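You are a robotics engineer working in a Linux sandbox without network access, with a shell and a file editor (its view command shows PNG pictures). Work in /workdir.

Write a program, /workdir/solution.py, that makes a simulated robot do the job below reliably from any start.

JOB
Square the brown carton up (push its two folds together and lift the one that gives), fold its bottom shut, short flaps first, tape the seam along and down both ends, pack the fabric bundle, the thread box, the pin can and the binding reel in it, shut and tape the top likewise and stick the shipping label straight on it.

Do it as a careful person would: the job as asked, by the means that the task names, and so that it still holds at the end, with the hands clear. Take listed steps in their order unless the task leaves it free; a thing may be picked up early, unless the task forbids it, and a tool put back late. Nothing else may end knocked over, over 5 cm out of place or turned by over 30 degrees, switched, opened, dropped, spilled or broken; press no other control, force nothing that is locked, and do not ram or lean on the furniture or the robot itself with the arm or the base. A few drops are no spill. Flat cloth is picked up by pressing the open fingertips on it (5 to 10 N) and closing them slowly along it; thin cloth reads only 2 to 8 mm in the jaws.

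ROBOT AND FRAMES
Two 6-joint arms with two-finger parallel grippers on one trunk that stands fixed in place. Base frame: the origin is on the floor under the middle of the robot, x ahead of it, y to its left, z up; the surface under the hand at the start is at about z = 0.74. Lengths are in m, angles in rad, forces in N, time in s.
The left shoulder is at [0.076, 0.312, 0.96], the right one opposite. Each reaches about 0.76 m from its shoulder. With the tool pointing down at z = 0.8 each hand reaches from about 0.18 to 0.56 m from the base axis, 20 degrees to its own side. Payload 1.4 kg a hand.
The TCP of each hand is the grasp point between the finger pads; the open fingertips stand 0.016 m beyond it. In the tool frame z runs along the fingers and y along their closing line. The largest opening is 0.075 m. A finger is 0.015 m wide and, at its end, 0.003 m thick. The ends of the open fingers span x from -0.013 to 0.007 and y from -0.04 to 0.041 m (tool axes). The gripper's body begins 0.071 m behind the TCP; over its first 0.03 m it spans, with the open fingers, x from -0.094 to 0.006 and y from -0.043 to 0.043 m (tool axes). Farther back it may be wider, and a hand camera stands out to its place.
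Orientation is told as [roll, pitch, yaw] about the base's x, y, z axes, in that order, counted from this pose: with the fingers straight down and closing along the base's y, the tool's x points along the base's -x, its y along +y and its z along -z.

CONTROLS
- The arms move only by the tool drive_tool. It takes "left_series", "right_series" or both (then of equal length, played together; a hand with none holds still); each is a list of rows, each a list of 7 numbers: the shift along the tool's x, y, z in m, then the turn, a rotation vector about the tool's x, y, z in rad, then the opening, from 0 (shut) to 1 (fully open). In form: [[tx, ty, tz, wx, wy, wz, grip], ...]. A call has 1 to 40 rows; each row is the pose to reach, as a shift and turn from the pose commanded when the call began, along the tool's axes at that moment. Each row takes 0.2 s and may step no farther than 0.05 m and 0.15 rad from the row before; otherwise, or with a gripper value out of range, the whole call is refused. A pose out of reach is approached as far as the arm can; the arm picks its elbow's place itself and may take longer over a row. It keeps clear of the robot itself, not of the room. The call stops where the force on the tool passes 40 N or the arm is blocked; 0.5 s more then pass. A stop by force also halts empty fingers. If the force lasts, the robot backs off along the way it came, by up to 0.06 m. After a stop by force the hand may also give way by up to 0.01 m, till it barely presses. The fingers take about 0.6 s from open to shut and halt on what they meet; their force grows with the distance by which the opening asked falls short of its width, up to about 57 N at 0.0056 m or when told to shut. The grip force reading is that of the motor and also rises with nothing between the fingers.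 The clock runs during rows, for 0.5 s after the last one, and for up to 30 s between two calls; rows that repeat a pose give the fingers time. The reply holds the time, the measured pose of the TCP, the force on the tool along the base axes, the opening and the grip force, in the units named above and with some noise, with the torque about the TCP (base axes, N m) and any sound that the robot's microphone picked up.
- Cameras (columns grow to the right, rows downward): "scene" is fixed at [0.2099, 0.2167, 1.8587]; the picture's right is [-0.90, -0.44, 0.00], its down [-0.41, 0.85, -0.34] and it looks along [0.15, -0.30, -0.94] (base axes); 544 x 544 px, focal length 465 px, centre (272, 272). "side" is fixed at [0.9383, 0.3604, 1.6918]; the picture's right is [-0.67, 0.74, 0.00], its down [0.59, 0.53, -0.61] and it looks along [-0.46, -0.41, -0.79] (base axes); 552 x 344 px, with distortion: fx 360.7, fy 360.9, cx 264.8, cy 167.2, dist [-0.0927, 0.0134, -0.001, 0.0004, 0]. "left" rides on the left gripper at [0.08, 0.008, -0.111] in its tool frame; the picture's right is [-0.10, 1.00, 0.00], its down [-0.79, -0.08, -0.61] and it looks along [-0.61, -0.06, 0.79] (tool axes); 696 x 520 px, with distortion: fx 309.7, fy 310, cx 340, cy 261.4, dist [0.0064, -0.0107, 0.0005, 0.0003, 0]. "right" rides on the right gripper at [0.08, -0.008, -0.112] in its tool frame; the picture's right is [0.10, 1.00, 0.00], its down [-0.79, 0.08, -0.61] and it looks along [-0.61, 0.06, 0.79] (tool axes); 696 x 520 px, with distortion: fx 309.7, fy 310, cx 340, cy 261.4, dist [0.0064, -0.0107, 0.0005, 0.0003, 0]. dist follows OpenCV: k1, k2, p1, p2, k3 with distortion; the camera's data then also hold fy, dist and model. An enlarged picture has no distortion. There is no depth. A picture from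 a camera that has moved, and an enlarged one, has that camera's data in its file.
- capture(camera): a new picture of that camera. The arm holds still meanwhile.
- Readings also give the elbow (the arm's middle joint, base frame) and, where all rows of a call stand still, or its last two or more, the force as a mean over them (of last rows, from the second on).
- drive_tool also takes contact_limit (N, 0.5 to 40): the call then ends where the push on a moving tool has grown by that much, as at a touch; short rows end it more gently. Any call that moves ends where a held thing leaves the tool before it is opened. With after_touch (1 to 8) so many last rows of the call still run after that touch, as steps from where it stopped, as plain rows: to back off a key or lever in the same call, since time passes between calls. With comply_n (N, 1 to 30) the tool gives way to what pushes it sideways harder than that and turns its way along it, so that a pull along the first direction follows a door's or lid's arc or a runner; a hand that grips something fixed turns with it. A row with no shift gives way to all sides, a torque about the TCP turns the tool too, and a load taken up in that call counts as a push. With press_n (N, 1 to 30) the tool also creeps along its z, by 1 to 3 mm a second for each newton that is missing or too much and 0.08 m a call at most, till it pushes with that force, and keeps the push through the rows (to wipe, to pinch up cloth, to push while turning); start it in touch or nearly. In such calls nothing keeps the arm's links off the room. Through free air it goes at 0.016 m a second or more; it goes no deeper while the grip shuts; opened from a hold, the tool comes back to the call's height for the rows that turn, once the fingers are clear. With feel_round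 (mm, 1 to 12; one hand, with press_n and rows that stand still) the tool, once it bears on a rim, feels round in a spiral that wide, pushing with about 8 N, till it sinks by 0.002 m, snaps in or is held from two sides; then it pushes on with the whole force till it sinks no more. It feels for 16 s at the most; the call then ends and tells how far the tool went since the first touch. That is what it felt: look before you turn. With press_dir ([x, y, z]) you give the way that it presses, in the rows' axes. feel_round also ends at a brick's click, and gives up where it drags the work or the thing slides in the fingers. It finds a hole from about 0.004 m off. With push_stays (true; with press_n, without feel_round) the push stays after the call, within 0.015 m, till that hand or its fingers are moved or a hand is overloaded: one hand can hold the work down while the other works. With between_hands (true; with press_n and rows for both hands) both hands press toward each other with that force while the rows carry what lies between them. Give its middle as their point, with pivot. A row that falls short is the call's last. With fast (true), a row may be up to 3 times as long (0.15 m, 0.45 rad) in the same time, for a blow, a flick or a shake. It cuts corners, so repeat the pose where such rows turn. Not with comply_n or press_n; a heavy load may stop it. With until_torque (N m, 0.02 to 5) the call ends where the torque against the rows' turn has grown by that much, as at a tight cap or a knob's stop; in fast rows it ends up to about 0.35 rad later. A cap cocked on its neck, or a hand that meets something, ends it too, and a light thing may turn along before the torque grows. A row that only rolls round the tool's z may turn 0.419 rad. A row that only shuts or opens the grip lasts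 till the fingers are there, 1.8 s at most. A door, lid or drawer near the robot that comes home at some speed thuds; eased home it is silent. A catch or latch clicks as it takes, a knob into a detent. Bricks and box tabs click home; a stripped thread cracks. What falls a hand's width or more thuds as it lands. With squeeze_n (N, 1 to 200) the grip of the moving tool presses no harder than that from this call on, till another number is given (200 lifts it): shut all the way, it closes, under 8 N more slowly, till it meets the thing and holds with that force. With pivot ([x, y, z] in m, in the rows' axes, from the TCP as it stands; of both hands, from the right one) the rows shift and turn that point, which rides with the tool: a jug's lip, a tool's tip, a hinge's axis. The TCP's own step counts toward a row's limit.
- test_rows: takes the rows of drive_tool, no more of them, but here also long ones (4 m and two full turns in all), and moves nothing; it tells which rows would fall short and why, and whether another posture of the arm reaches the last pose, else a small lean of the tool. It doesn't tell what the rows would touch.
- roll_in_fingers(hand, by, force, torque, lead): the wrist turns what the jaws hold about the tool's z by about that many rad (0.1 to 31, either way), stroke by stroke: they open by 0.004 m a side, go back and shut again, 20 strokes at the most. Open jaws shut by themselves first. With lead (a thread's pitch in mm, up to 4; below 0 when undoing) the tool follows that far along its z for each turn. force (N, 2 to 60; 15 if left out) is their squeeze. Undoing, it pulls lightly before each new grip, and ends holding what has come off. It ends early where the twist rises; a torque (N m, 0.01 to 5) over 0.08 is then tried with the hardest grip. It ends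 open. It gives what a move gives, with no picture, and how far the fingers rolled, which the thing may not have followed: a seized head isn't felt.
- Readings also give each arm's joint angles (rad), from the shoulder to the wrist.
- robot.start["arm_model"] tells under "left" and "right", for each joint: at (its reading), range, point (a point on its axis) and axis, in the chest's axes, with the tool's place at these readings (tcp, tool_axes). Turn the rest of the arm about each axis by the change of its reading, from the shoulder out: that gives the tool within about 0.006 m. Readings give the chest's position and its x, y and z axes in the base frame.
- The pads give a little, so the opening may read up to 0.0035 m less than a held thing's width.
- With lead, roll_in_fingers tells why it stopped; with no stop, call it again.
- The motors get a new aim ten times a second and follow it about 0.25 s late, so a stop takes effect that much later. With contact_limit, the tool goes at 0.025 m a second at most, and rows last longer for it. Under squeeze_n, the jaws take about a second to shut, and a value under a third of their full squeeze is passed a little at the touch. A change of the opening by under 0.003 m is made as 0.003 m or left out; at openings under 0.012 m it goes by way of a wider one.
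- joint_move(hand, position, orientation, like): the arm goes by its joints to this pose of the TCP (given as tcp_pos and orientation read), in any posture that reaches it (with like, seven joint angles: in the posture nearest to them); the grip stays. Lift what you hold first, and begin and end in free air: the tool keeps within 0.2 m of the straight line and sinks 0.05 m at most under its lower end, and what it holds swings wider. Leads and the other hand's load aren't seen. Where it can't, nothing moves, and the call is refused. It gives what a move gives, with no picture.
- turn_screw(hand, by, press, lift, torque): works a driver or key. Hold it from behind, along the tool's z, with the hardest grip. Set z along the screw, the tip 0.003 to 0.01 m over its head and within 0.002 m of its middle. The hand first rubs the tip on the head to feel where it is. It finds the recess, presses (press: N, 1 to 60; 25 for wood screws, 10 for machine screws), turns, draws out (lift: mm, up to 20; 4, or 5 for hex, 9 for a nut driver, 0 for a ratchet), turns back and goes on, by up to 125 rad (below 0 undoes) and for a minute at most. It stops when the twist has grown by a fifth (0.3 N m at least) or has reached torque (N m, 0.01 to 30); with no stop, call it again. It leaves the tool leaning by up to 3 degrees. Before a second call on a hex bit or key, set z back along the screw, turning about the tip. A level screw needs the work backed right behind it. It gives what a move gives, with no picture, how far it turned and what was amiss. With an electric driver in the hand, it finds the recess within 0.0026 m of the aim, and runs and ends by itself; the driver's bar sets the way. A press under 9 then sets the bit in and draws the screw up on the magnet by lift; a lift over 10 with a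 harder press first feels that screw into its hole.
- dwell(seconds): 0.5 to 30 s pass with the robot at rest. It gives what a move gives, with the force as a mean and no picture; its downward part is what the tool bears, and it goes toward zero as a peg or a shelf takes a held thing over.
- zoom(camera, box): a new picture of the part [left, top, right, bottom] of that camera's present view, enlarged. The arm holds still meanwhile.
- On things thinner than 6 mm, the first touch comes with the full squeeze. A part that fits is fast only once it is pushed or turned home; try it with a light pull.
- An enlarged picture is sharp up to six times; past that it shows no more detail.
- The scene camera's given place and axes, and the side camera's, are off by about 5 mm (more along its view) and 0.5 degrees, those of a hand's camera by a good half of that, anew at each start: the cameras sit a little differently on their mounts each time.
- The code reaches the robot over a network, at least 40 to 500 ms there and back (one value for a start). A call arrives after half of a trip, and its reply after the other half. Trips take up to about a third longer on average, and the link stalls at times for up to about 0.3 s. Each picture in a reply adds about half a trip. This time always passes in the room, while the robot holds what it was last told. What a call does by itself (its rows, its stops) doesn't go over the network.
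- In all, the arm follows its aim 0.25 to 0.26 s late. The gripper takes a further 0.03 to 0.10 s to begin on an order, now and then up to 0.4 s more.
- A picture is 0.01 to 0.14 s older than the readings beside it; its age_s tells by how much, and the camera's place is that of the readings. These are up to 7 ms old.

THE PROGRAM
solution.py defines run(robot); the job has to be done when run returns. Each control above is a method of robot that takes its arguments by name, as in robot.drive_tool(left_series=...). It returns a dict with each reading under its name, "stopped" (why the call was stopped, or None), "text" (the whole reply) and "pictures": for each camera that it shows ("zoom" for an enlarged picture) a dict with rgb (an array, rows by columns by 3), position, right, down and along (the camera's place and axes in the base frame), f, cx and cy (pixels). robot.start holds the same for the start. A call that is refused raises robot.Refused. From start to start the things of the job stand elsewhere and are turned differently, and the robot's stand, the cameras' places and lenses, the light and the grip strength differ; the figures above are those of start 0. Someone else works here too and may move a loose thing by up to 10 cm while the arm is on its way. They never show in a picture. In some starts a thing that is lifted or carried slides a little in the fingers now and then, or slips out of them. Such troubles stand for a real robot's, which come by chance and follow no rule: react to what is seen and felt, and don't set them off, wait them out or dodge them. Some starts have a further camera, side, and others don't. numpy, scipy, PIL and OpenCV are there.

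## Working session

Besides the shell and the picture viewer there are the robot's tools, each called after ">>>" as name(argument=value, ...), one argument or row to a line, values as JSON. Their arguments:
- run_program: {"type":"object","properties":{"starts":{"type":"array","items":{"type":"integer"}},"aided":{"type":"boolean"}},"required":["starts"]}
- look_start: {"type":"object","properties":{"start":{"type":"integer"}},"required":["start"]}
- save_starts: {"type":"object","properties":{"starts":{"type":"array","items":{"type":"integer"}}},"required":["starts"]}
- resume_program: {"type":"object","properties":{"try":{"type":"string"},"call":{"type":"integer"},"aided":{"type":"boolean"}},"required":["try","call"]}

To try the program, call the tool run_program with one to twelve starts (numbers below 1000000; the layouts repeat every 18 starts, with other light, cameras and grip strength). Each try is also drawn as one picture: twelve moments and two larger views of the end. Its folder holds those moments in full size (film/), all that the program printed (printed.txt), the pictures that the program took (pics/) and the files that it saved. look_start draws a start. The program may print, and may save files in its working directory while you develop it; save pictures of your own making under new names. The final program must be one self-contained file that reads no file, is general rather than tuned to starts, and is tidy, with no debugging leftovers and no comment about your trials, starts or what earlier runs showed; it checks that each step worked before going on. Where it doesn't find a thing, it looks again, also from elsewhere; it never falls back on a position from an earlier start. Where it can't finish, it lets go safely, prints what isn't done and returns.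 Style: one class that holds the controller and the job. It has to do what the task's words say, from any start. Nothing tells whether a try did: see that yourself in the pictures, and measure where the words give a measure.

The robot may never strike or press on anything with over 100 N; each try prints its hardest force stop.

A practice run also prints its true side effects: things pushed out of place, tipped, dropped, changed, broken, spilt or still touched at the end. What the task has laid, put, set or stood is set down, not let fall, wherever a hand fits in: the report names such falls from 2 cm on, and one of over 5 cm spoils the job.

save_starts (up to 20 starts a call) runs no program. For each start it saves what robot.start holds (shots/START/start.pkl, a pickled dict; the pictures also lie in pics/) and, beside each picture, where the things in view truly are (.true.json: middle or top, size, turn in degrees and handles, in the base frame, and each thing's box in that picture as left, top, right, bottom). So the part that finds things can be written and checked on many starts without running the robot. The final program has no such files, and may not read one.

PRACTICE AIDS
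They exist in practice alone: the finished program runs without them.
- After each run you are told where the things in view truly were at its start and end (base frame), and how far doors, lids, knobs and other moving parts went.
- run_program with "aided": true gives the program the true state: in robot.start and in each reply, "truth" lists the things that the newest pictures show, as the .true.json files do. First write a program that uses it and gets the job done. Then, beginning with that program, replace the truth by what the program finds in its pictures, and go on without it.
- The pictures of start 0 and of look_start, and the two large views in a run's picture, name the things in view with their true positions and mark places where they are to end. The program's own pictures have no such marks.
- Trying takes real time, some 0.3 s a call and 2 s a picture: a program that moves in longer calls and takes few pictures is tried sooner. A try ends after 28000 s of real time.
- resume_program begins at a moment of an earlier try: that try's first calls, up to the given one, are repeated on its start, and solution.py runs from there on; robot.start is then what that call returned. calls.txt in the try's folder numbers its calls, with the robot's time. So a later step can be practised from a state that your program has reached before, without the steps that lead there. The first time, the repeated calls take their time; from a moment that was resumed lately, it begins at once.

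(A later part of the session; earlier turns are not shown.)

```bash
cd /workdir && sed -n 1,520p src/e_job.py
```

```text
    # ------------------------------------------------------------ loose things

    def room_round(self, posts):
        """How far cylinders stay from the table's edge and from what is no part of the job."""
        return (sample(self.room.image, (posts[:, :2] - self.room.corner)[:, ::-1] * 1000) - posts[:, 3]).min()

    def comfort(self, name, pose, grasp, posts):
        """How well a grasp on a thing can be reached, up to 1; below 0 it cannot."""
        way = on(pose, grasp)
        reach = margin(HANDLER[name], way, shifted(way, Z * HOVER)) / .15
        if reach < 0:
            return -np.inf
        balls = hand_balls(way, way.grip)
        return min(reach, post_gap(balls, posts) / .01, ((balls[:, 2] - balls[:, 3]).min() - TABLE) / .004, 1)

    def best_grasp(self, name, grasps):
        """The comfort of the best of these grasps on a thing, and that grasp."""
        posts = self.posts(name)
        if self.fallen(name):  # on its rim, it rolls out of jaws that close at a slant to its axis
            grasps = [grasp for axis in (Y, X) for grasp in grasps if abs(grasp.R[:, 1] @ axis) > cos(10)]
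        return max(((self.comfort(name, self.things[name], grasp, posts), grasp) for grasp in grasps),
                   key=lambda pair: pair[0])

    def kept_free(self, name):
        """Cylinders that cover where a thing must not lie: the work zone and, for an item, the gun's place."""
        if name == GUN:
            return self.zone
        return np.vstack([self.zone, carried(self.gun_spot, POSTS[GUN] + vec(0, 0, 0, .015))])

    def best_spot(self, name, grasp, *ignored):
        """A free place outside the work zone to set a thing down, and to take it from for its use."""
        posts, grasps = self.posts(name, *ignored), working_grasps(name)
        later_grasps = grasps[::1 + len(grasps) // 6]
        taken = np.vstack([posts, self.kept_free(name)])
        items, spots = self.posts(name, 'carton'), []
        for x, y, yaw in itertools.product(np.arange(.3, .68, .02), np.arange(.1, .74, .02) * SIDE[HANDLER[name]],
                                           range(0, 360, 10 if name == GUN else 30)):
            spot = lying(x, y, yaw)
            covered = carried(spot, POSTS[name])
            free = min(self.room_round(covered), level_gap(covered, taken), .025) / .025
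            if free > 0 and (free := min(free, self.comfort(name, spot, grasp, posts))) > 0:
                free = min(free, max(self.comfort(name, spot, later, posts) for later in later_grasps))
                if free > 0:
                    apart = 5 * min(level_gap(covered, items), .04)
                    spots.append((free + apart + .2 * self.in_sight(covered) - abs(y) / 3, spot))
        require(spots, f'there is no room for the {name}')
        return max(spots, key=lambda pair: pair[0])[1]

    def pick(self, name, grasps):
        """Lifts a thing that has just been found."""
        def viewpoint(way):
            """With the camera over the gun's handle, the hub shows well only from higher up."""
            return above(hand, way, .11) if name == GUN and grasp.R[0, 0] < 0 else shifted(way, Z * HOVER)

        hand, width = HANDLER[name], HANDLE_WIDTH if name == GUN else ITEMS[name][1]
        comfort, grasp = self.best_grasp(name, grasps)
        require(comfort > -.5, f'the {name} cannot be grasped where it lies')
        for _ in range(3):
            self.travel(**{hand: viewpoint(on(self.things[name], grasp))})
            if self.look_closely(hand, name) < .009:
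                break
        way = on(self.things[name], grasp)
        self.go(hand, shifted(way, Z * HOVER * .8), way, step=.012)
        self.grip([hand], 0, 200 if name == GUN else 12)
        slack = .032 if self.fallen(name) else .009
        require(abs(self.opening(hand) - width + .003) < slack, f'the jaws have missed the {name}')
        self.taken_from[hand] = self.things.pop(name)
        held = on(inverse(self.taken_from[hand]), self.pose(hand))
        self.load[hand] = name, shifted(grasp, grasp.R @ ((held.p - grasp.p) @ grasp.R * vec(1, 0, 1)))
        self.go(hand, shifted(way, Z * HOVER, grip=0), step=.012)

    def gauge_gun(self):
        """Corrects the grasp on the gun by how far it is seen to have slid and sagged in the jaws."""
        grasp = self.load['right'][1]
        offset = hub_offset(on(grasp, on(inverse(self.pose('right')), self.hand_view('right'))))
        require(offset is not None and norm(offset) < .03, 'the tape gun sits badly in the jaws')
        pivot = place(grasp, TIP_TO_TCP) - X * offset[0]
        R = rotation(Y * offset[2] / (GUN_HUB - pivot)[0])
        self.load['right'] = GUN, on(Pose(GUN_HUB - R @ (GUN_HUB + offset), R), grasp)

    def put(self, hand, spot):
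        """Sets what a hand carries down on the table."""
        name, grasp = self.load[hand]
        way = on(spot, grasp)._replace(grip=0)
        self.travel(**{hand: shifted(way, Z * HOVER)})
        self.go(hand, way, step=.01)
        self.load[hand], self.things[name] = None, spot
        self.go(hand, way)
        self.grip([hand], grasp.grip)
        self.go(hand, shifted(self.way[hand], Z * HOVER))

    def drag(self, start, goal, spots, press=4):
        """Slides a thing to a goal with the back of a fingertip on each of these spots of it."""
        def spot(hand, share):
            return place(between(start, goal, share), spots[hand])

        def pads(share, height, down, pull=0):
            return {hand: pad(hand, spot(hand, share) + Z * height,
                              np.tanh((spot(hand, 1) - spot(hand, 0)) / .01) * pull - Z * down) for hand in spots}

        self.travel(**pads(0, .03, 0))
        self.move(pads(0, 0, 0), pads(0, 0, press), *[pads(share / 4, 0, press, .55 * press) for share in range(1, 5)],
                  pads(1, 0, press), step=.01)
        self.move(pads(1, .03, 0))

    def pad_room(self, hand, *points):
        """How far the arm falls short of getting a fingertip to these points past the carton, as a figure below 0."""
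        ways, posts = [pad(hand, point) for point in points], carton_posts(self.carton)
        return min(0, margin(hand, *ways), *[post_gap(arm_balls(hand, solve(hand, way), 0), posts) for way in ways])

    def pull_clear(self, name, grasps):
        """Slides a thing that lies too far out, or too near to something, to where it can be grasped."""
        def merit(goal):
            poses = [between(thing, goal, share / 4) for share in range(1, 5)]
            path = [posts_of(name, pose) for pose in poses]
            if level_gap(np.vstack(path), others) < leeway or self.room_round(path[-1]) < 0:
                return -np.inf
            comfort = [max(-5, *[self.comfort(name, pose, grasp, others) for grasp in grasps]) for pose in poses[2:]]
            return (np.mean(comfort) + 100 * self.pad_room(HANDLER[name], *[place(pose, top) for pose in poses])
                    + .3 * (level_gap(path[-1], self.zone) > .01) - 3 * norm(goal.p - thing.p))

        thing, others = self.things[name], self.posts(name, 'carton' if self.carton.skew < 3 else None)
        top, leeway = top_of(name, thing), min(level_gap(posts_of(name, thing), others) - .003, .005)
        goal = max((shifted(thing, turn(Z, angle) @ X * far) for angle in range(0, 360, 15)
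                    for far in np.arange(.04, .3 if name == GUN else .14, .03)), key=merit)
        require(merit(goal) > -np.inf, f'the {name} is hemmed in')
        self.drag(thing, goal, {HANDLER[name]: top}, 10 if name == GUN else 4)
        self.things[name] = goal
        self.park()

    def tip_gun(self):
        """Pulls the gun off its edge by the top of its roll, on to its plate if there is room on that side."""
        def merit(side):
            roll = vec(*(top + side * .08), ROLL_RADIUS)[None]
            reach = self.pad_room('right', top + side * .1 - Z * .04)
            return min(self.room_round(roll), level_gap(roll, self.posts(GUN)), reach)

        gun = self.things[GUN]
        top = place(gun, top_of(GUN, gun))
        side = max((-gun.R[:, 2], gun.R[:, 2]), key=merit)
        self.drag(gun, shifted(gun, side * .1), {'right': top_of(GUN, gun)})

    def swing_gun(self, grasp):
        """Lifts the gun by the end of its handle, so loosely that it hangs down, and lays it on its plate."""
        def merit(spot):
            passed = np.linspace(vec(*way.p, .06), vec(*place(spot, GUN_ROLL), .08), 5)
            lies = carried(spot, POSTS[GUN])
            free = min(self.room_round(lies), level_gap(np.vstack([lies, passed[1:]]), posts))
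            if free < 0 or self.comfort(GUN, spot, gun_grasp(15), posts) < .5:
                return -np.inf
            ways = reclining(spot, grasp)
            free = min(free, *[post_gap(hand_balls(step, 1), posts) for step in ways], .03)
            slant = max(abs(step.R[2, 1]) for step in ways)
            return 20 * (free + min(margin('right', *ways), 0)) - 2 * slant - norm(ways[0].p - way.p)

        way, posts = on(self.things[GUN], grasp), self.posts(GUN)
        spot = max((lying(x, y, yaw) for x in np.arange(.34, .6, .03) for y in np.arange(-.6, -.1, .04)
                    for yaw in range(0, 360, 20)), key=merit)
        require(merit(spot) > -1.5, 'there is no room to turn the tape gun over')
        self.travel(right=shifted(way, Z * HOVER))
        self.go('right', way, step=.012)
        self.grip(['right'], 0, 10)
        require(abs(self.opening('right') - HANDLE_WIDTH) < .006, 'the jaws have missed the tape gun')
        self.things[GUN] = spot
        ways = reclining(spot, grasp)
        self.go('right', *[above('right', way, .3 * share)._replace(grip=0, force=Z * GUN_WEIGHT * share)
                           for share in (.4, .7, 1)], step=.008)
        self.go('right', ways[0], step=.015, by_joints=True)
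        self.grip(['right'], 0)
        self.go('right', *ways[1:3], step=.008)
        self.go('right', *ways[3:], step=.008, squeeze_n=10)
        self.grip(['right'], .8)
        self.go('right', above('right', self.way['right'], HOVER))

    def right_gun(self):
        """Sees to it that the gun lies on its plate and within reach, wherever it may have tumbled."""
        for _ in range(6):
            gun = self.find(GUN)
            if upright(gun) and self.best_grasp(GUN, moving_grasps(GUN))[0] > -.5:
                return
            comfort, grasp = self.best_grasp(GUN, end_grasps())
            if on_edge(gun):
                self.tip_gun()
            elif comfort < .3:
                self.pull_clear(GUN, end_grasps())
            else:
                self.swing_gun(grasp)
            self.find_carton(self.carton)
        raise RuntimeError('the tape gun does not come to lie on its plate')

    def relocate(self, name):
        """Moves a thing out of the work zone, to where it lies well for its use."""
        if name == GUN:
            self.right_gun()
        else:
            self.find(name)
        comfort, grasp = self.best_grasp(name, moving_grasps(name))
        if comfort < .3 and name in ITEMS:
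            return self.pull_clear(name, moving_grasps(name))
        spot = self.best_spot(name, grasp)
        self.pick(name, [grasp])
        self.put(HANDLER[name], spot)
        self.park()

    def fetch(self, name):
        """Lifts a thing with a grasp that suits its use."""
        for _ in range(4):
            self.find(name)
            if self.best_grasp(name, working_grasps(name))[0] > .3:
                break
            self.relocate(name)
        self.pick(name, working_grasps(name))

    # ------------------------------------------------------------ the job

    def plan_zone(self):
        """Chooses where to open the carton and where to work on it, clear of the label's feeder."""
        feeder = carried(self.things[LABEL], POSTS[LABEL])
        sheet = np.array([(x, y, 0, .025) for x in np.linspace(-.103, .103, 6) for y in np.linspace(-.163, .163, 9)])
        hands = np.array([(0, .24, 0, .05), (0, -.22, 0, .05), (.06, -.23, 0, .05)])
        tumble = np.array([(x, y, 0, .04) for x in (-.04, .03, .1) for y in (-.07, 0, .07)])
        start = lying(*self.carton.p[:2], heading(self.carton))
        leeway = .02 - min(level_gap(carried(start, sheet), feeder), .015)

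        def swept(flat):
            return np.vstack([carried(between(start, flat, share / 6), sheet) for share in range(7)])

        def merit(flat):
            free = min(level_gap(carried(flat, sheet), feeder), level_gap(swept(flat), feeder) + leeway,
                       post_gap(hand_balls(poke(flat, .19, 0), .5), feeder) + .005,
                       self.over_table(carried(flat, hands)).min() - .03)
            return min(free, .02) * 10 - norm((flat.p[:2] - (.48, .01)) * (2, 1))

        def bench_merit(bench):
            crease = solve('left', long_pinch(standing(*bench.p[:2], CREASE_YAW, down=SHUT), FAR, 84))
            free = min(level_gap(carried(bench, tumble), feeder), post_gap(arm_balls('left', crease, 0), feeder) + .005)
            return min(free, .025) * 10 + bench.p[1]

        self.flat_spot = max((lying(x, y, 0) for x in np.arange(.43, .51, .01) for y in np.arange(-.11, .06, .01)),
                             key=merit)
        self.bench = max((lying(.455, y, 0) for y in np.arange(-.11, -.015, .01)), key=bench_merit)
        self.zone = np.vstack([(*self.bench.p, .19), carried(self.flat_spot, hands), swept(self.flat_spot)])

    def clear_zone(self, names, slack):
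        """Moves away those of these things that reach farther than the slack into the work zone."""
        for name in names * 3:
            if level_gap(posts_of(name, self.things[name]), self.kept_free(name)) < -slack:
                self.relocate(name)
                self.find(name)

    def make_room(self):
        """Clears the work zone of items, and lays the gun ready for taping."""
        self.survey([*ITEMS, GUN])
        self.plan_zone()
        self.gun_home = self.gun_home or self.things[GUN]
        self.gun_spot = self.best_spot(GUN, self.best_grasp(GUN, moving_grasps(GUN))[1], *ITEMS)
        self.clear_zone([*ITEMS], .005)
        self.relocate(GUN)
        self.gun_spot, self.room_made = self.things[GUN], True

    def keep_room(self):
        """Sees where the loose things are now, since they may have been moved into the work zone."""
        self.park()
        view, names = self.overview(), [name for name in self.things if name != LABEL]
        self.clear_zone([name for name in names if self.note(name, view, self.things[name].p, vec(.25, .25))], .02)

    def slide_carton(self, goal, spots):
        """Drags the carton till it is seen at the goal."""
        for slack in (1, 1, 1.2, 1.5):
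            self.find_carton(self.carton)
            if max(norm(self.carton.p - goal.p) / .018, abs(heading(self.carton) - heading(goal)) / 5) < slack:
                return
            self.drag(self.carton, goal, spots)
            self.carton = goal
        raise RuntimeError('the carton does not slide into place')

    def open_carton(self):
        """Pushes the two folds together and lifts the left one till the walls give."""
        def touching(height):
            return {'left': poke(flat, half + .009, height), 'right': shifted(stop(flat, -half - .015), Z * height)}

        def contact(hand):
            return place(on(inverse(flat), self.pose(hand)), X * .007 * (hand == 'left'))

        def push(lift, newtons):
            across = vec(0, np.sqrt((2 * half - .004) ** 2 - lift ** 2), lift)
            force = -unit(across) * newtons
            self.move({'left': poke(flat, fold + across[1], floor + lift - .004, force=force),
                       'right': stop(flat, fold, force=vec(0, -force[1], -8))}, step=.008)
            return norm(contact('left') - contact('right'))

        self.slide_carton(on_its_side(*self.flat_spot.p[:2], 0, 2),
                          {hand: vec(.004, .12 * SIDE[hand], 0) for hand in SIDE})
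        flat, half = lying(*self.carton.p[:2], heading(self.carton)), HALF_LENGTH + HALF_WIDTH
        self.travel(**touching(.04))
        self.move(touching(.008), touching(-.015), step=.01)
        floor, fold = contact('left')[2], contact('right')[1]
        push(0, 1)
        length = push(0, 8)
        require(abs(length - 2 * half) < .012, 'the fingers are not on the folds')
        gave = any(push(lift, newtons) < length - .012
                   for lift, newtons in ((.03, 10), (.06, 15), (.09, 20), (.12, 20), (.15, 22), (.18, 26)))
        if not gave:
            push(.06, 12)
            push(0, 4)
        require(gave, 'the folds do not give')
        self.move(*[opened(flat, fold, *step) for step in ((40, 10), (60, 9), (80, 7), (100, 5))], step=.01)
        self.move(*[opened(flat, fold, *step) for step in ((80, 2), (60, 1), (45, 0), (30, 0))], step=.012)
        self.both(lambda hand: shifted(self.way[hand], vec(0, .025 * SIDE[hand], .04), force=ZERO))
        self.carton = on_its_side(*flat.p[:2], heading(self.carton), 38)
        self.find_carton(*sheared(self.carton, -36, -24, -12, 0, 12))
        require(self.carton.skew > 18, 'the carton has fallen flat again')

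    def stand_up(self, goal):
        """Swings the lying carton upright by its upper flap."""
        def merit(choice):
            hand, ways = choice
            free = min(post_gap(arm_balls(hand, solve(hand, way), .7), self.posts('carton')) for way in ways[:2])
            return min(margin(hand, *ways), free * 10 + .03, .08)

        choices = itertools.product((33, 39, 45, 22, 51), ('right', 'left'), (-.06 * cos(goal.skew), 0, -.06))
        hand, ways = max(((hand, raising(hand, self.carton, goal, lean, along)) for lean, hand, along in choices),
                         key=merit)
        self.travel(**{hand: ways[0]})
        self.go(hand, ways[1], step=.015)
        self.hold_card([hand])
        self.go(hand, *ways[2:-1])
        self.carton = goal
        self.grip([hand], .65)
        self.go(hand, ways[-1])

    def holds_card(self, hand):
        return .0008 < self.opening(hand) < .007

    def hold_card(self, hands):
        self.grip(hands, 0)
        require(all(map(self.holds_card, hands)), 'the jaws have missed a flap')

    def before_bench(self, skew):
        """The upright carton a little nearer than the bench, as far as the table's edge allows."""
        x, y, _ = self.bench.p
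        return standing(x - np.clip(self.over_table(self.bench.p) - .075, .012, .032), y, 0, skew)

    def erect(self):
        """Stands the opened carton on its top flaps."""
        if not upright(self.carton):
            self.stand_up(standing(*self.bench.p[:2], 0, self.carton.skew + 8))
            self.find_carton(*sheared(self.carton, -10, 0, 10))

    def square(self):
        """Bends the walls well beyond square, since they spring back."""
        def pinches(carton, height=0):
            return lambda hand: above(hand, squaring_pinch(hand, carton), height)

        self.erect()
        self.travel(**{hand: pinches(self.carton, .07)(hand)._replace(grip=.6) for hand in SIDE})
        self.both(pinches(self.carton), step=.015)
        self.hold_card(SIDE)
        self.both(*[pinches(self.before_bench(skew), .005) for skew in (90, 120, 152)])
        self.carton = standing(*self.bench.p[:2], 0)
        self.both(pinches(self.before_bench(90), .005), pinches(self.carton, .015), pinches(self.carton))
        self.grip(SIDE, .5)
        self.both(pinches(self.carton, .07))
        self.find_carton(*sheared(self.carton, -45, -30, -15, -5))
        require(self.carton.skew > 76, 'the carton does not stay square')

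    def fold_short_flaps(self):
        """Pushes both short flaps in at once, as far beyond level as there is room."""
        def pushes(angle, push=0, gap=0):
            return lambda hand: short_push(hand, carton, angle, push, gap)

        carton = self.carton
        last = 142 if carton.down == OPEN else 122
        self.travel(**{hand: pushes(0, gap=.025)(hand) for hand in SIDE})
        self.both(pushes(0), pushes(15, 3), pushes(35, 6), step=.01)
        if not self.arrived(SIDE, .026):
            self.both(pushes(0, gap=.025))
            raise RuntimeError('a short flap is caught')
        self.both(pushes(60, 6), pushes(90, 5), pushes(110, 4), pushes(last, 4), step=.01)
        folded = self.arrived(SIDE, .026)
        self.both(pushes(110), pushes(85), pushes(60), pushes(40, gap=.02), step=.015)
        self.carton = carton._replace(skew=90, up=(0, last / 2, 0, last / 2))
        require(folded, 'the short flaps do not go down')
        self.find_carton(self.carton)

    def pinch_long_flap(self, wall):
        way = long_pinch(self.carton, wall, self.carton.up[wall])._replace(grip=.6)
        if wall == FAR:
            way = pitched(way, hinge(self.carton, wall).R[:, 1], 10)
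        self.travel(left=backed(way, .06))
        self.go('left', way, step=.015)
        self.hold_card(['left'])

    def carry_by_flap(self, wall, angle, yaw):
        """Slides the carton by its pinched flap to the middle of the bench and turns it to this yaw."""
        start = self.carton
        self.carton = standing(*self.bench.p[:2], yaw, 90, start.up, start.down)
        self.go('left', *[long_pinch(start._replace(**between(start, self.carton, share / 3)._asdict()), wall, angle)
                          for share in (1, 2, 3)], step=.01)

    def crease_long_flap(self, wall, start):
        """Bends the pinched flap from this angle down on to the short ones, and lets it spring back."""
        self.go('left', *[long_pinch(self.carton, wall, angle, 2 + angle / 14)
                          for angle in np.linspace(start, 84, 6)[1:]], step=.01)
        require(self.holds_card('left') and self.arrived(['left'], .026), 'a long flap does not go down')
        self.go('left', long_pinch(self.carton, wall, 62, 2), long_pinch(self.carton, wall, 45), step=.012)

    def release_long_flap(self, near_angle):
        self.grip(['left'], .3)
        self.go('left', backed(self.way['left'], .06))
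        self.carton = self.carton._replace(up=(near_angle, 85, 40, 85))
        self.find_carton(self.carton)

    def fold_far_flap(self):
        """Starts the far long flap over the short ones, which the right hand holds down."""
        self.travel(right=short_hold(self.carton, .07))
        self.go('right', short_hold(self.carton, .03), short_hold(self.carton, -.013, 3), step=.01)
        self.pinch_long_flap(FAR)
        self.go('left', *[long_pinch(self.carton, FAR, angle, 2) for angle in (25, 40, 55)], step=.01)
        self.grip(['right'], .1)
        self.go('right', *[shifted(short_hold(self.carton, z), Y * y, grip=.1) for y, z in ((0, .03), (-.02, .1))])
        self.park('right')
        self.carry_by_flap(FAR, 55, CREASE_YAW)
        self.crease_long_flap(FAR, 55)
        self.release_long_flap(0)

    def fold_near_flap(self):
        """Folds the near long flap, and turns the carton by it to where the gun can follow the seam."""
        self.pinch_long_flap(NEAR)
        self.carry_by_flap(NEAR, 0, 18)
        self.crease_long_flap(NEAR, 0)
        self.carry_by_flap(NEAR, 45, SEAM_YAW)
        self.release_long_flap(40)

    def press_long_flaps(self):
        """Pushes both long flaps level at once, so that they stay low enough for one hand to span them."""
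        def pushes(*angle_push_and_gap):
            return {hand: long_push(hand, self.carton, *angle_push_and_gap) for hand in SIDE}

        self.travel(**pushes(18, 0, .015))
        self.move(pushes(25), pushes(50, 2), pushes(70, 5), pushes(91, 7), step=.008)
        self.move(pushes(65, 1), pushes(45), pushes(30, 0, .015), step=.012)
        self.carton = self.carton._replace(up=(47, 85, 47, 85))
        self.find_carton(self.carton)

    def bring_back(self):
        """Takes the carton by its near flap to where the gun can follow the seam, if it has been pushed away."""
        astray = norm((self.carton.p - self.bench.p)[:2]) > .04 or abs(heading(self.carton) - SEAM_YAW) > 8
        if astray and self.carton.up != SHUT:
            self.pinch_long_flap(NEAR)
            self.carry_by_flap(NEAR, 47, SEAM_YAW)
            self.release_long_flap(47)

    def roll(self, *points):
        """Takes the gun's roller through points: y, z, tilt, and its push ahead and down."""
        self.go('right', *[rolling(self.carton, self.load['right'][1], y, z, tilt, vec(0, ahead, -down))
                           for y, z, tilt, ahead, down in points], step=.006)
        roller, goal = (place(pose, self.way['right'].at) for pose in (self.pose('right'), self.way['right']))
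        require(norm(roller - goal) < .06, 'the tape gun is held up')
        return place(inverse(rim(self.carton)), roller)

    def hold_seam(self):
        """Holds both long flaps shut with the open left hand."""
        self.travel(left=seam_hold(self.carton, .075))
        self.go('left', *[seam_hold(self.carton, *step) for step in ((.035, 0), (.02, 4), (.004, 8), (.004, 20))],
                step=.008)
        require(abs(self.pose('left').p[2] - self.way['left'].p[2]) < .012, 'the long flaps do not lie level')

    def start_tape(self):
        """Rolls tape up the right end and on to the middle of the seam."""
        self.travel(right=rolling(self.carton, self.load['right'][1], -ON_END - .035, -.05, 0))
        self.gauge_gun()
        self.sounds = ''
        x, y, _ = self.roll((-ON_END - .03, -.05, 0, 0, 0), (-ON_END, -.05, 0, 0, 0), (-ON_END, -.05, 0, 6.5, 0))
        require(abs(y + ON_END) < .015, "the roller is not on the carton's end")
        self.carton = shifted(self.carton, self.carton.R @ vec(-x, y + ON_END, 0))
        self.roll((-ON_END, -.004, 0, 6.5, 0))
        require('rip' in self.sounds, 'no tape is heard to unroll on the right end')
        require(any(self.roll((-ON_END, z, 0, 2.5, 0))[1] > .018 - ON_END for z in np.arange(.014, .05, .006)),
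                'the roller does not get over the edge')
        z = self.roll((.025 - ON_END, ON_TOP, 0, 1, 1), (.025 - ON_END, ON_TOP, 0, 1, 7), (-.02, ON_TOP, 0, .4, 8))[2]
        require(abs(z - ON_TOP) < .014, 'the roller is not on the seam')
        self.load['right'] = GUN, shifted(self.load['right'][1], X * (ON_TOP - z))

    def end_tape(self):
        """Rolls tape along the rest of the seam and down the left end."""
        carton = self.carton
        self.go('left', seam_hold(carton, .006), seam_hold(carton, .04), step=.01)
        self.go('left', brace(carton, .03), by_joints=True)
        self.go('left', brace(carton, .004), brace(carton, .004, 18), step=.008)
        self.roll((.04, ON_TOP, 28, .4, 8), (ON_END - .03, ON_TOP, 55, .4, 6.5))
        self.roll((ON_END - .012, ON_TOP, 55, 0, 2), (ON_END + .002, .003, 55, 0, .5))
        self.sounds = ''
        self.roll((ON_END, -.008, 55, -2, .5), (ON_END, -.012, 55, -6, .5))
        y = self.roll((ON_END, -.06, 55, -6, .5))[1]
        require(abs(y - ON_END) < .015, "the roller is not on the carton's end")
        require('rip' in self.sounds, 'no tape is heard to unroll on the left end')

    def cut_tape(self):
        """Tilts the gun till its blade bites, lifts both hands and takes the gun back the way it came."""
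        grasp, self.sounds = self.load['right'][1], ''
        for tilt in (34, 26, 18):
            if 'snap' not in self.sounds:
                self.roll((ON_END + .003, -.062, tilt, -6, .5))
        self.carton = self.carton._replace(up=SHUT)
        self.roll((ON_END + .003, -.06, 35, 0, 0), (ON_END + .03, -.055, 40, 0, 0))
        self.go('right', rolling(self.carton, grasp, ON_END + .03, .05, 45))
        self.go('left', brace(self.carton, .004), brace(self.carton, .04)._replace(grip=.3), step=.006)
        self.park('left')
        self.go('right', *[rolling(self.carton, grasp, y, .05, tilt) for y, tilt in ((.04, 28), (-.02, 0), (-.15, 0))])

    def taped(self):
        """Whether a strip has been laid and cut, and is seen to cover the upper seam."""
        if self.carton.up != SHUT:
            return False
        self.find_carton(self.carton)
        return taped_share(self.last_seen['carton'], self.carton) > .9

    def tape(self):
```

```bash
cd /workdir && sed -n 520,720p src/e_job.py
```

```text
    def tape(self):
        """Tapes the upper seam along and down both ends, and lays the gun down again."""
        if self.taped():
            return
        self.right_gun()
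        self.bring_back()
        self.fetch(GUN)
        self.hold_seam()
        self.start_tape()
        self.end_tape()
        self.cut_tape()
        self.put('right', self.gun_spot)
        require(self.taped(), 'the tape does not cover the seam')

    def straighten(self, yaw):
        """Turns the shut carton back across the bench."""
        self.slide_carton(standing(*self.bench.p[:2], yaw, 90, SHUT, self.carton.down), TOP_SPOTS)

    def lay_on_side(self):
        """Lifts the carton between two fingertips and rolls it on to its far wall."""
        def squeezes(*where):
            return {hand: squeeze(hand, frame, *where) for hand in SIDE}

        self.straighten(0)
        before, frame = self.carton, lying(*self.carton.p[:2], heading(self.carton))
        self.travel(**squeezes(-.035, .125, 35, 0, .03))
        self.move(squeezes(-.035, .125, 35, 0), squeezes(-.035, .125, 35, 7), step=.01)
        self.move(*[squeezes(*where, 7) for where in ((-.03, .15, 42), (-.01, .185, 68), (.01, .18, 97))], step=.005)
        self.move(squeezes(.01, .16, 97, 7), squeezes(.02, .118, 100, 7), step=.006)
        self.move(squeezes(.02, .119, 100, 0), squeezes(.02, .122, 97, 0, .04), step=.01)
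        self.carton = on_its_side(*place(frame, X * .02)[:2], heading(before), 90, SHUT)
        on_side = self.find_carton(self.carton)
        self.find_carton(before)
        require(taped_share(self.last_seen['carton'], self.carton) < .5, 'the carton has not swung over')
        self.carton = on_side

    def on_its_bottom(self):
        """Finds the carton, whose outline is the same on its side as on its bottom, and tells which it is."""
        middle, yaw = place(self.find_carton(self.carton), Z * FLAP / 2), heading(self.carton)
        if gapes(self.last_seen['carton'], middle):
            return upright(self.find_carton(standing(*middle[:2], yaw, down=SHUT)))
        return upright(self.find_carton(on_its_side(middle[0] + FLAP / 2, middle[1], yaw, 90, SHUT)))

    def stand_on_bottom(self):
        if not self.on_its_bottom():
            self.stand_up(standing(*self.bench.p[:2], 0, down=SHUT))
            require(self.on_its_bottom(), 'the carton does not stand on its bottom')

    def pack(self, name):
        """Sets an item down in its corner of the carton."""
        hand = HANDLER[name]
        self.fetch(name)
        ways = lowering(self.carton, *self.load[hand])
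        try:
            self.travel(**{hand: ways[0]})
            self.go(hand, *ways[1:], step=.012)
        except RuntimeError:
            if self.load[hand] or norm((self.pose(hand).p - self.carton.p)[:2]) > .12:
                raise
            self.go(hand, ways[0])  # it slipped over the opening, so it may lie inside
            self.find_carton(self.carton)
            return require(not self.note(name, self.overview(), *WORKTOP), f'the {name} fell beside the carton')
        require(self.pose(hand).p[2] < rim(self.carton).p[2] - .015, f'the {name} does not go into the carton')
        self.load[hand] = None
        self.grip([hand], min((self.opening(hand) + .009) / JAWS, 1))
        self.go(hand, *ways[-2::-1])
        self.find_carton(self.carton)

    def take_label(self):
        """Pinches the end that stands out from the feeder and peels the label off."""
        label = shifted(self.find(LABEL), Z * LABEL_HEIGHT)
        self.travel(left=label_pinch(label, .05, .035)._replace(grip=.4))
        label = fit_label(self.hand_view('left'), label, height_spread=.02)
        require(label, 'the label is not where it was seen')
        self.go('left', label_pinch(label, .04), label_pinch(label), step=.01)
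        self.grip(['left'], 0)
        self.load['left'] = LABEL, label_pinch(lying(0, 0, 0, 0))._replace(R=pointing(X, -Y))
        self.go('left', label_pinch(label, -.01, .04), label_pinch(label, -.014, .11), step=.008)

    def label_spot(self):
        return on(rim(self.carton), lying(-.034, 0, -90, CARD))

    def lay_label(self):
        """Lays the label along the near flap, and lets go of it while the right hand holds it down."""
        self.straighten(LABEL_YAW)
        if not self.load['left']:
            self.take_label()
        spot, grasp = self.label_spot(), self.load['left'][1]
        self.travel(left=laying(spot, grasp, 42, .02))
        label = fit_label(self.close_up(spot.p, .15), on(self.pose('left'), inverse(grasp)), LABEL_DROOP)
        self.load['left'] = None
        require(label, 'the label is not in the jaws')
        grasp = on(inverse(label), Way(*self.pose('left')))
        self.go('left', *[laying(spot, grasp, *step) for step in ((42, .01), (42, 0), (20, 0), (0, 0))], step=.005)
        self.travel(right=stamp(spot, LABEL_THIRD, .03))
        self.go('right', *stamps(spot, LABEL_THIRD, .008)[:-2], step=.01)
        self.go('left', shifted(self.way['left'], Z * .004, grip=.15))
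        self.go('left', shifted(self.way['left'], spot.R @ vec(-.04, 0, .002)), step=.005)
        self.move({'left': shifted(self.way['left'], Z * .04), 'right': stamp(spot, .008, .03)})
        self.park('left')

    def press_label(self):
        """Presses the whole label on, and sees whether it lies straight."""
        spot = self.label_spot()
        self.travel(right=stamp(spot, 0, .03))
        self.go('right', *stamps(spot, -.01, -.029, -.047, .027, .047), stamp(spot, .047, .04), step=.012)
        self.find_carton(self.carton)
        spot = self.label_spot()
        label = fit_label(self.close_up(spot.p, .15), spot)
        require(label and label.R[:, 0] @ spot.R[:, 0] > cos(5), 'the label does not lie straight on the carton')

    def slide_aside(self):
        """Slides the finished carton off the place where the gun lay at first, if it stands too near."""
        def merit(goal):
            return min(level_gap(carton_posts(goal), taken), .06) - norm(goal.p - self.carton.p) / 5

        taken = np.vstack([carried(self.gun_home, POSTS[GUN]), carried(self.things[LABEL], POSTS[LABEL])])
        self.slide_carton(max((changed(self.carton, 0, dy, 0) for dy in (0, .04, .07, .1, .13)), key=merit), TOP_SPOTS)

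    def gun_is_home(self):
        self.park()
        off = on(inverse(self.gun_home), self.find(GUN))
        return upright(off) and norm(off.p) < .025 and off.R[0, 0] > cos(12)

    def put_gun_back(self):
        """Lays the gun down as it lay at first."""
        def comfort(grasp):
            return min(self.comfort(GUN, pose, grasp, self.posts(GUN)) for pose in (self.things[GUN], self.gun_home))

        self.room_made = False
        if not self.gun_is_home():
            if max(map(comfort, moving_grasps(GUN))) < -.5:
                self.relocate(GUN)
            self.pick(GUN, [max(moving_grasps(GUN), key=comfort)])
            self.put('right', self.gun_home)
            require(self.gun_is_home(), 'the tape gun does not lie as it did')

    def let_go(self):
        """Takes both hands off what they touch, sets down what they carry, and parks them."""
        if not self.arrived(self.adrift, .03):
            self.take_over()
        busy = [hand for hand in ('right', 'left') if norm(self.pose(hand).p - parked(hand).p) > .05]
        if busy:
            self.move({hand: Way(*self.pose(hand), None if self.load[hand] else min(self.opening(hand) / JAWS + .2, 1))
                       for hand in busy})
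        for hand in busy:
            way = self.way[hand]
            self.go(hand, above(hand, way, .05) if self.load[hand] else eased(hand, backed(way, .06)))
        for hand, load in self.load.items():
            if load and load[0] != LABEL:
                self.put(hand, self.taken_from[hand])
        self.park()

    def look_again(self):
        """Finds the carton after a mishap, in which it may have sheared, risen or fallen."""
        if carton := self.carton:
            others = [lie(*carton.p[:2], heading(carton), skew)
                      for lie in (standing, on_its_side) for skew in (25, 45, 65, 85) if shears(carton)]
            self.find_carton(carton, *others)

    def attempt(self, step, *arguments):
        """Does a step; when it fails, lets go, looks at the carton again and begins the step anew."""
        for tries_left in (3, 2, 1, 0):
            try:
                if tries_left < 3:
                    self.let_go()
                    self.look_again()
                if self.room_made:
                    self.keep_room()
                return step(*arguments)
            except (RuntimeError, self.robot.Refused) as trouble:
                if not tries_left:
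                    raise
                print(f'Trying again, as {trouble}.')

    def work(self):
        """Does the job, or as much of it as can be done."""
        shut = [(self.fold_short_flaps,), (self.fold_far_flap,), (self.fold_near_flap,), (self.press_long_flaps,)]
        job = {'square the carton up': [(self.map_table,), (self.calibrate,), (self.map_table,), (self.map_room,),
                                        (self.make_room,), (self.open_carton,), (self.erect,), (self.square,)],
               'fold its bottom shut': shut,
               'tape its bottom': [(self.tape,)],
               'pack it': [(self.lay_on_side,), (self.stand_on_bottom,), *[(self.pack, name) for name in ITEMS]],
               'shut its top': shut,
               'tape its top': [(self.tape,)],
               'stick the label on': [(self.lay_label,), (self.press_label,)],
               'put the tape gun back': [(self.slide_aside,), (self.put_gun_back,)]}
        try:
            for part, steps in list(job.items()):
                for step in steps:
                    self.attempt(*step)
                del job[part]
        except (RuntimeError, self.robot.Refused) as trouble:
            print(f'Stopped, as {trouble}. Still to do: {", ".join(job)}.')
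            with contextlib.suppress(RuntimeError, self.robot.Refused):
                self.let_go()
```

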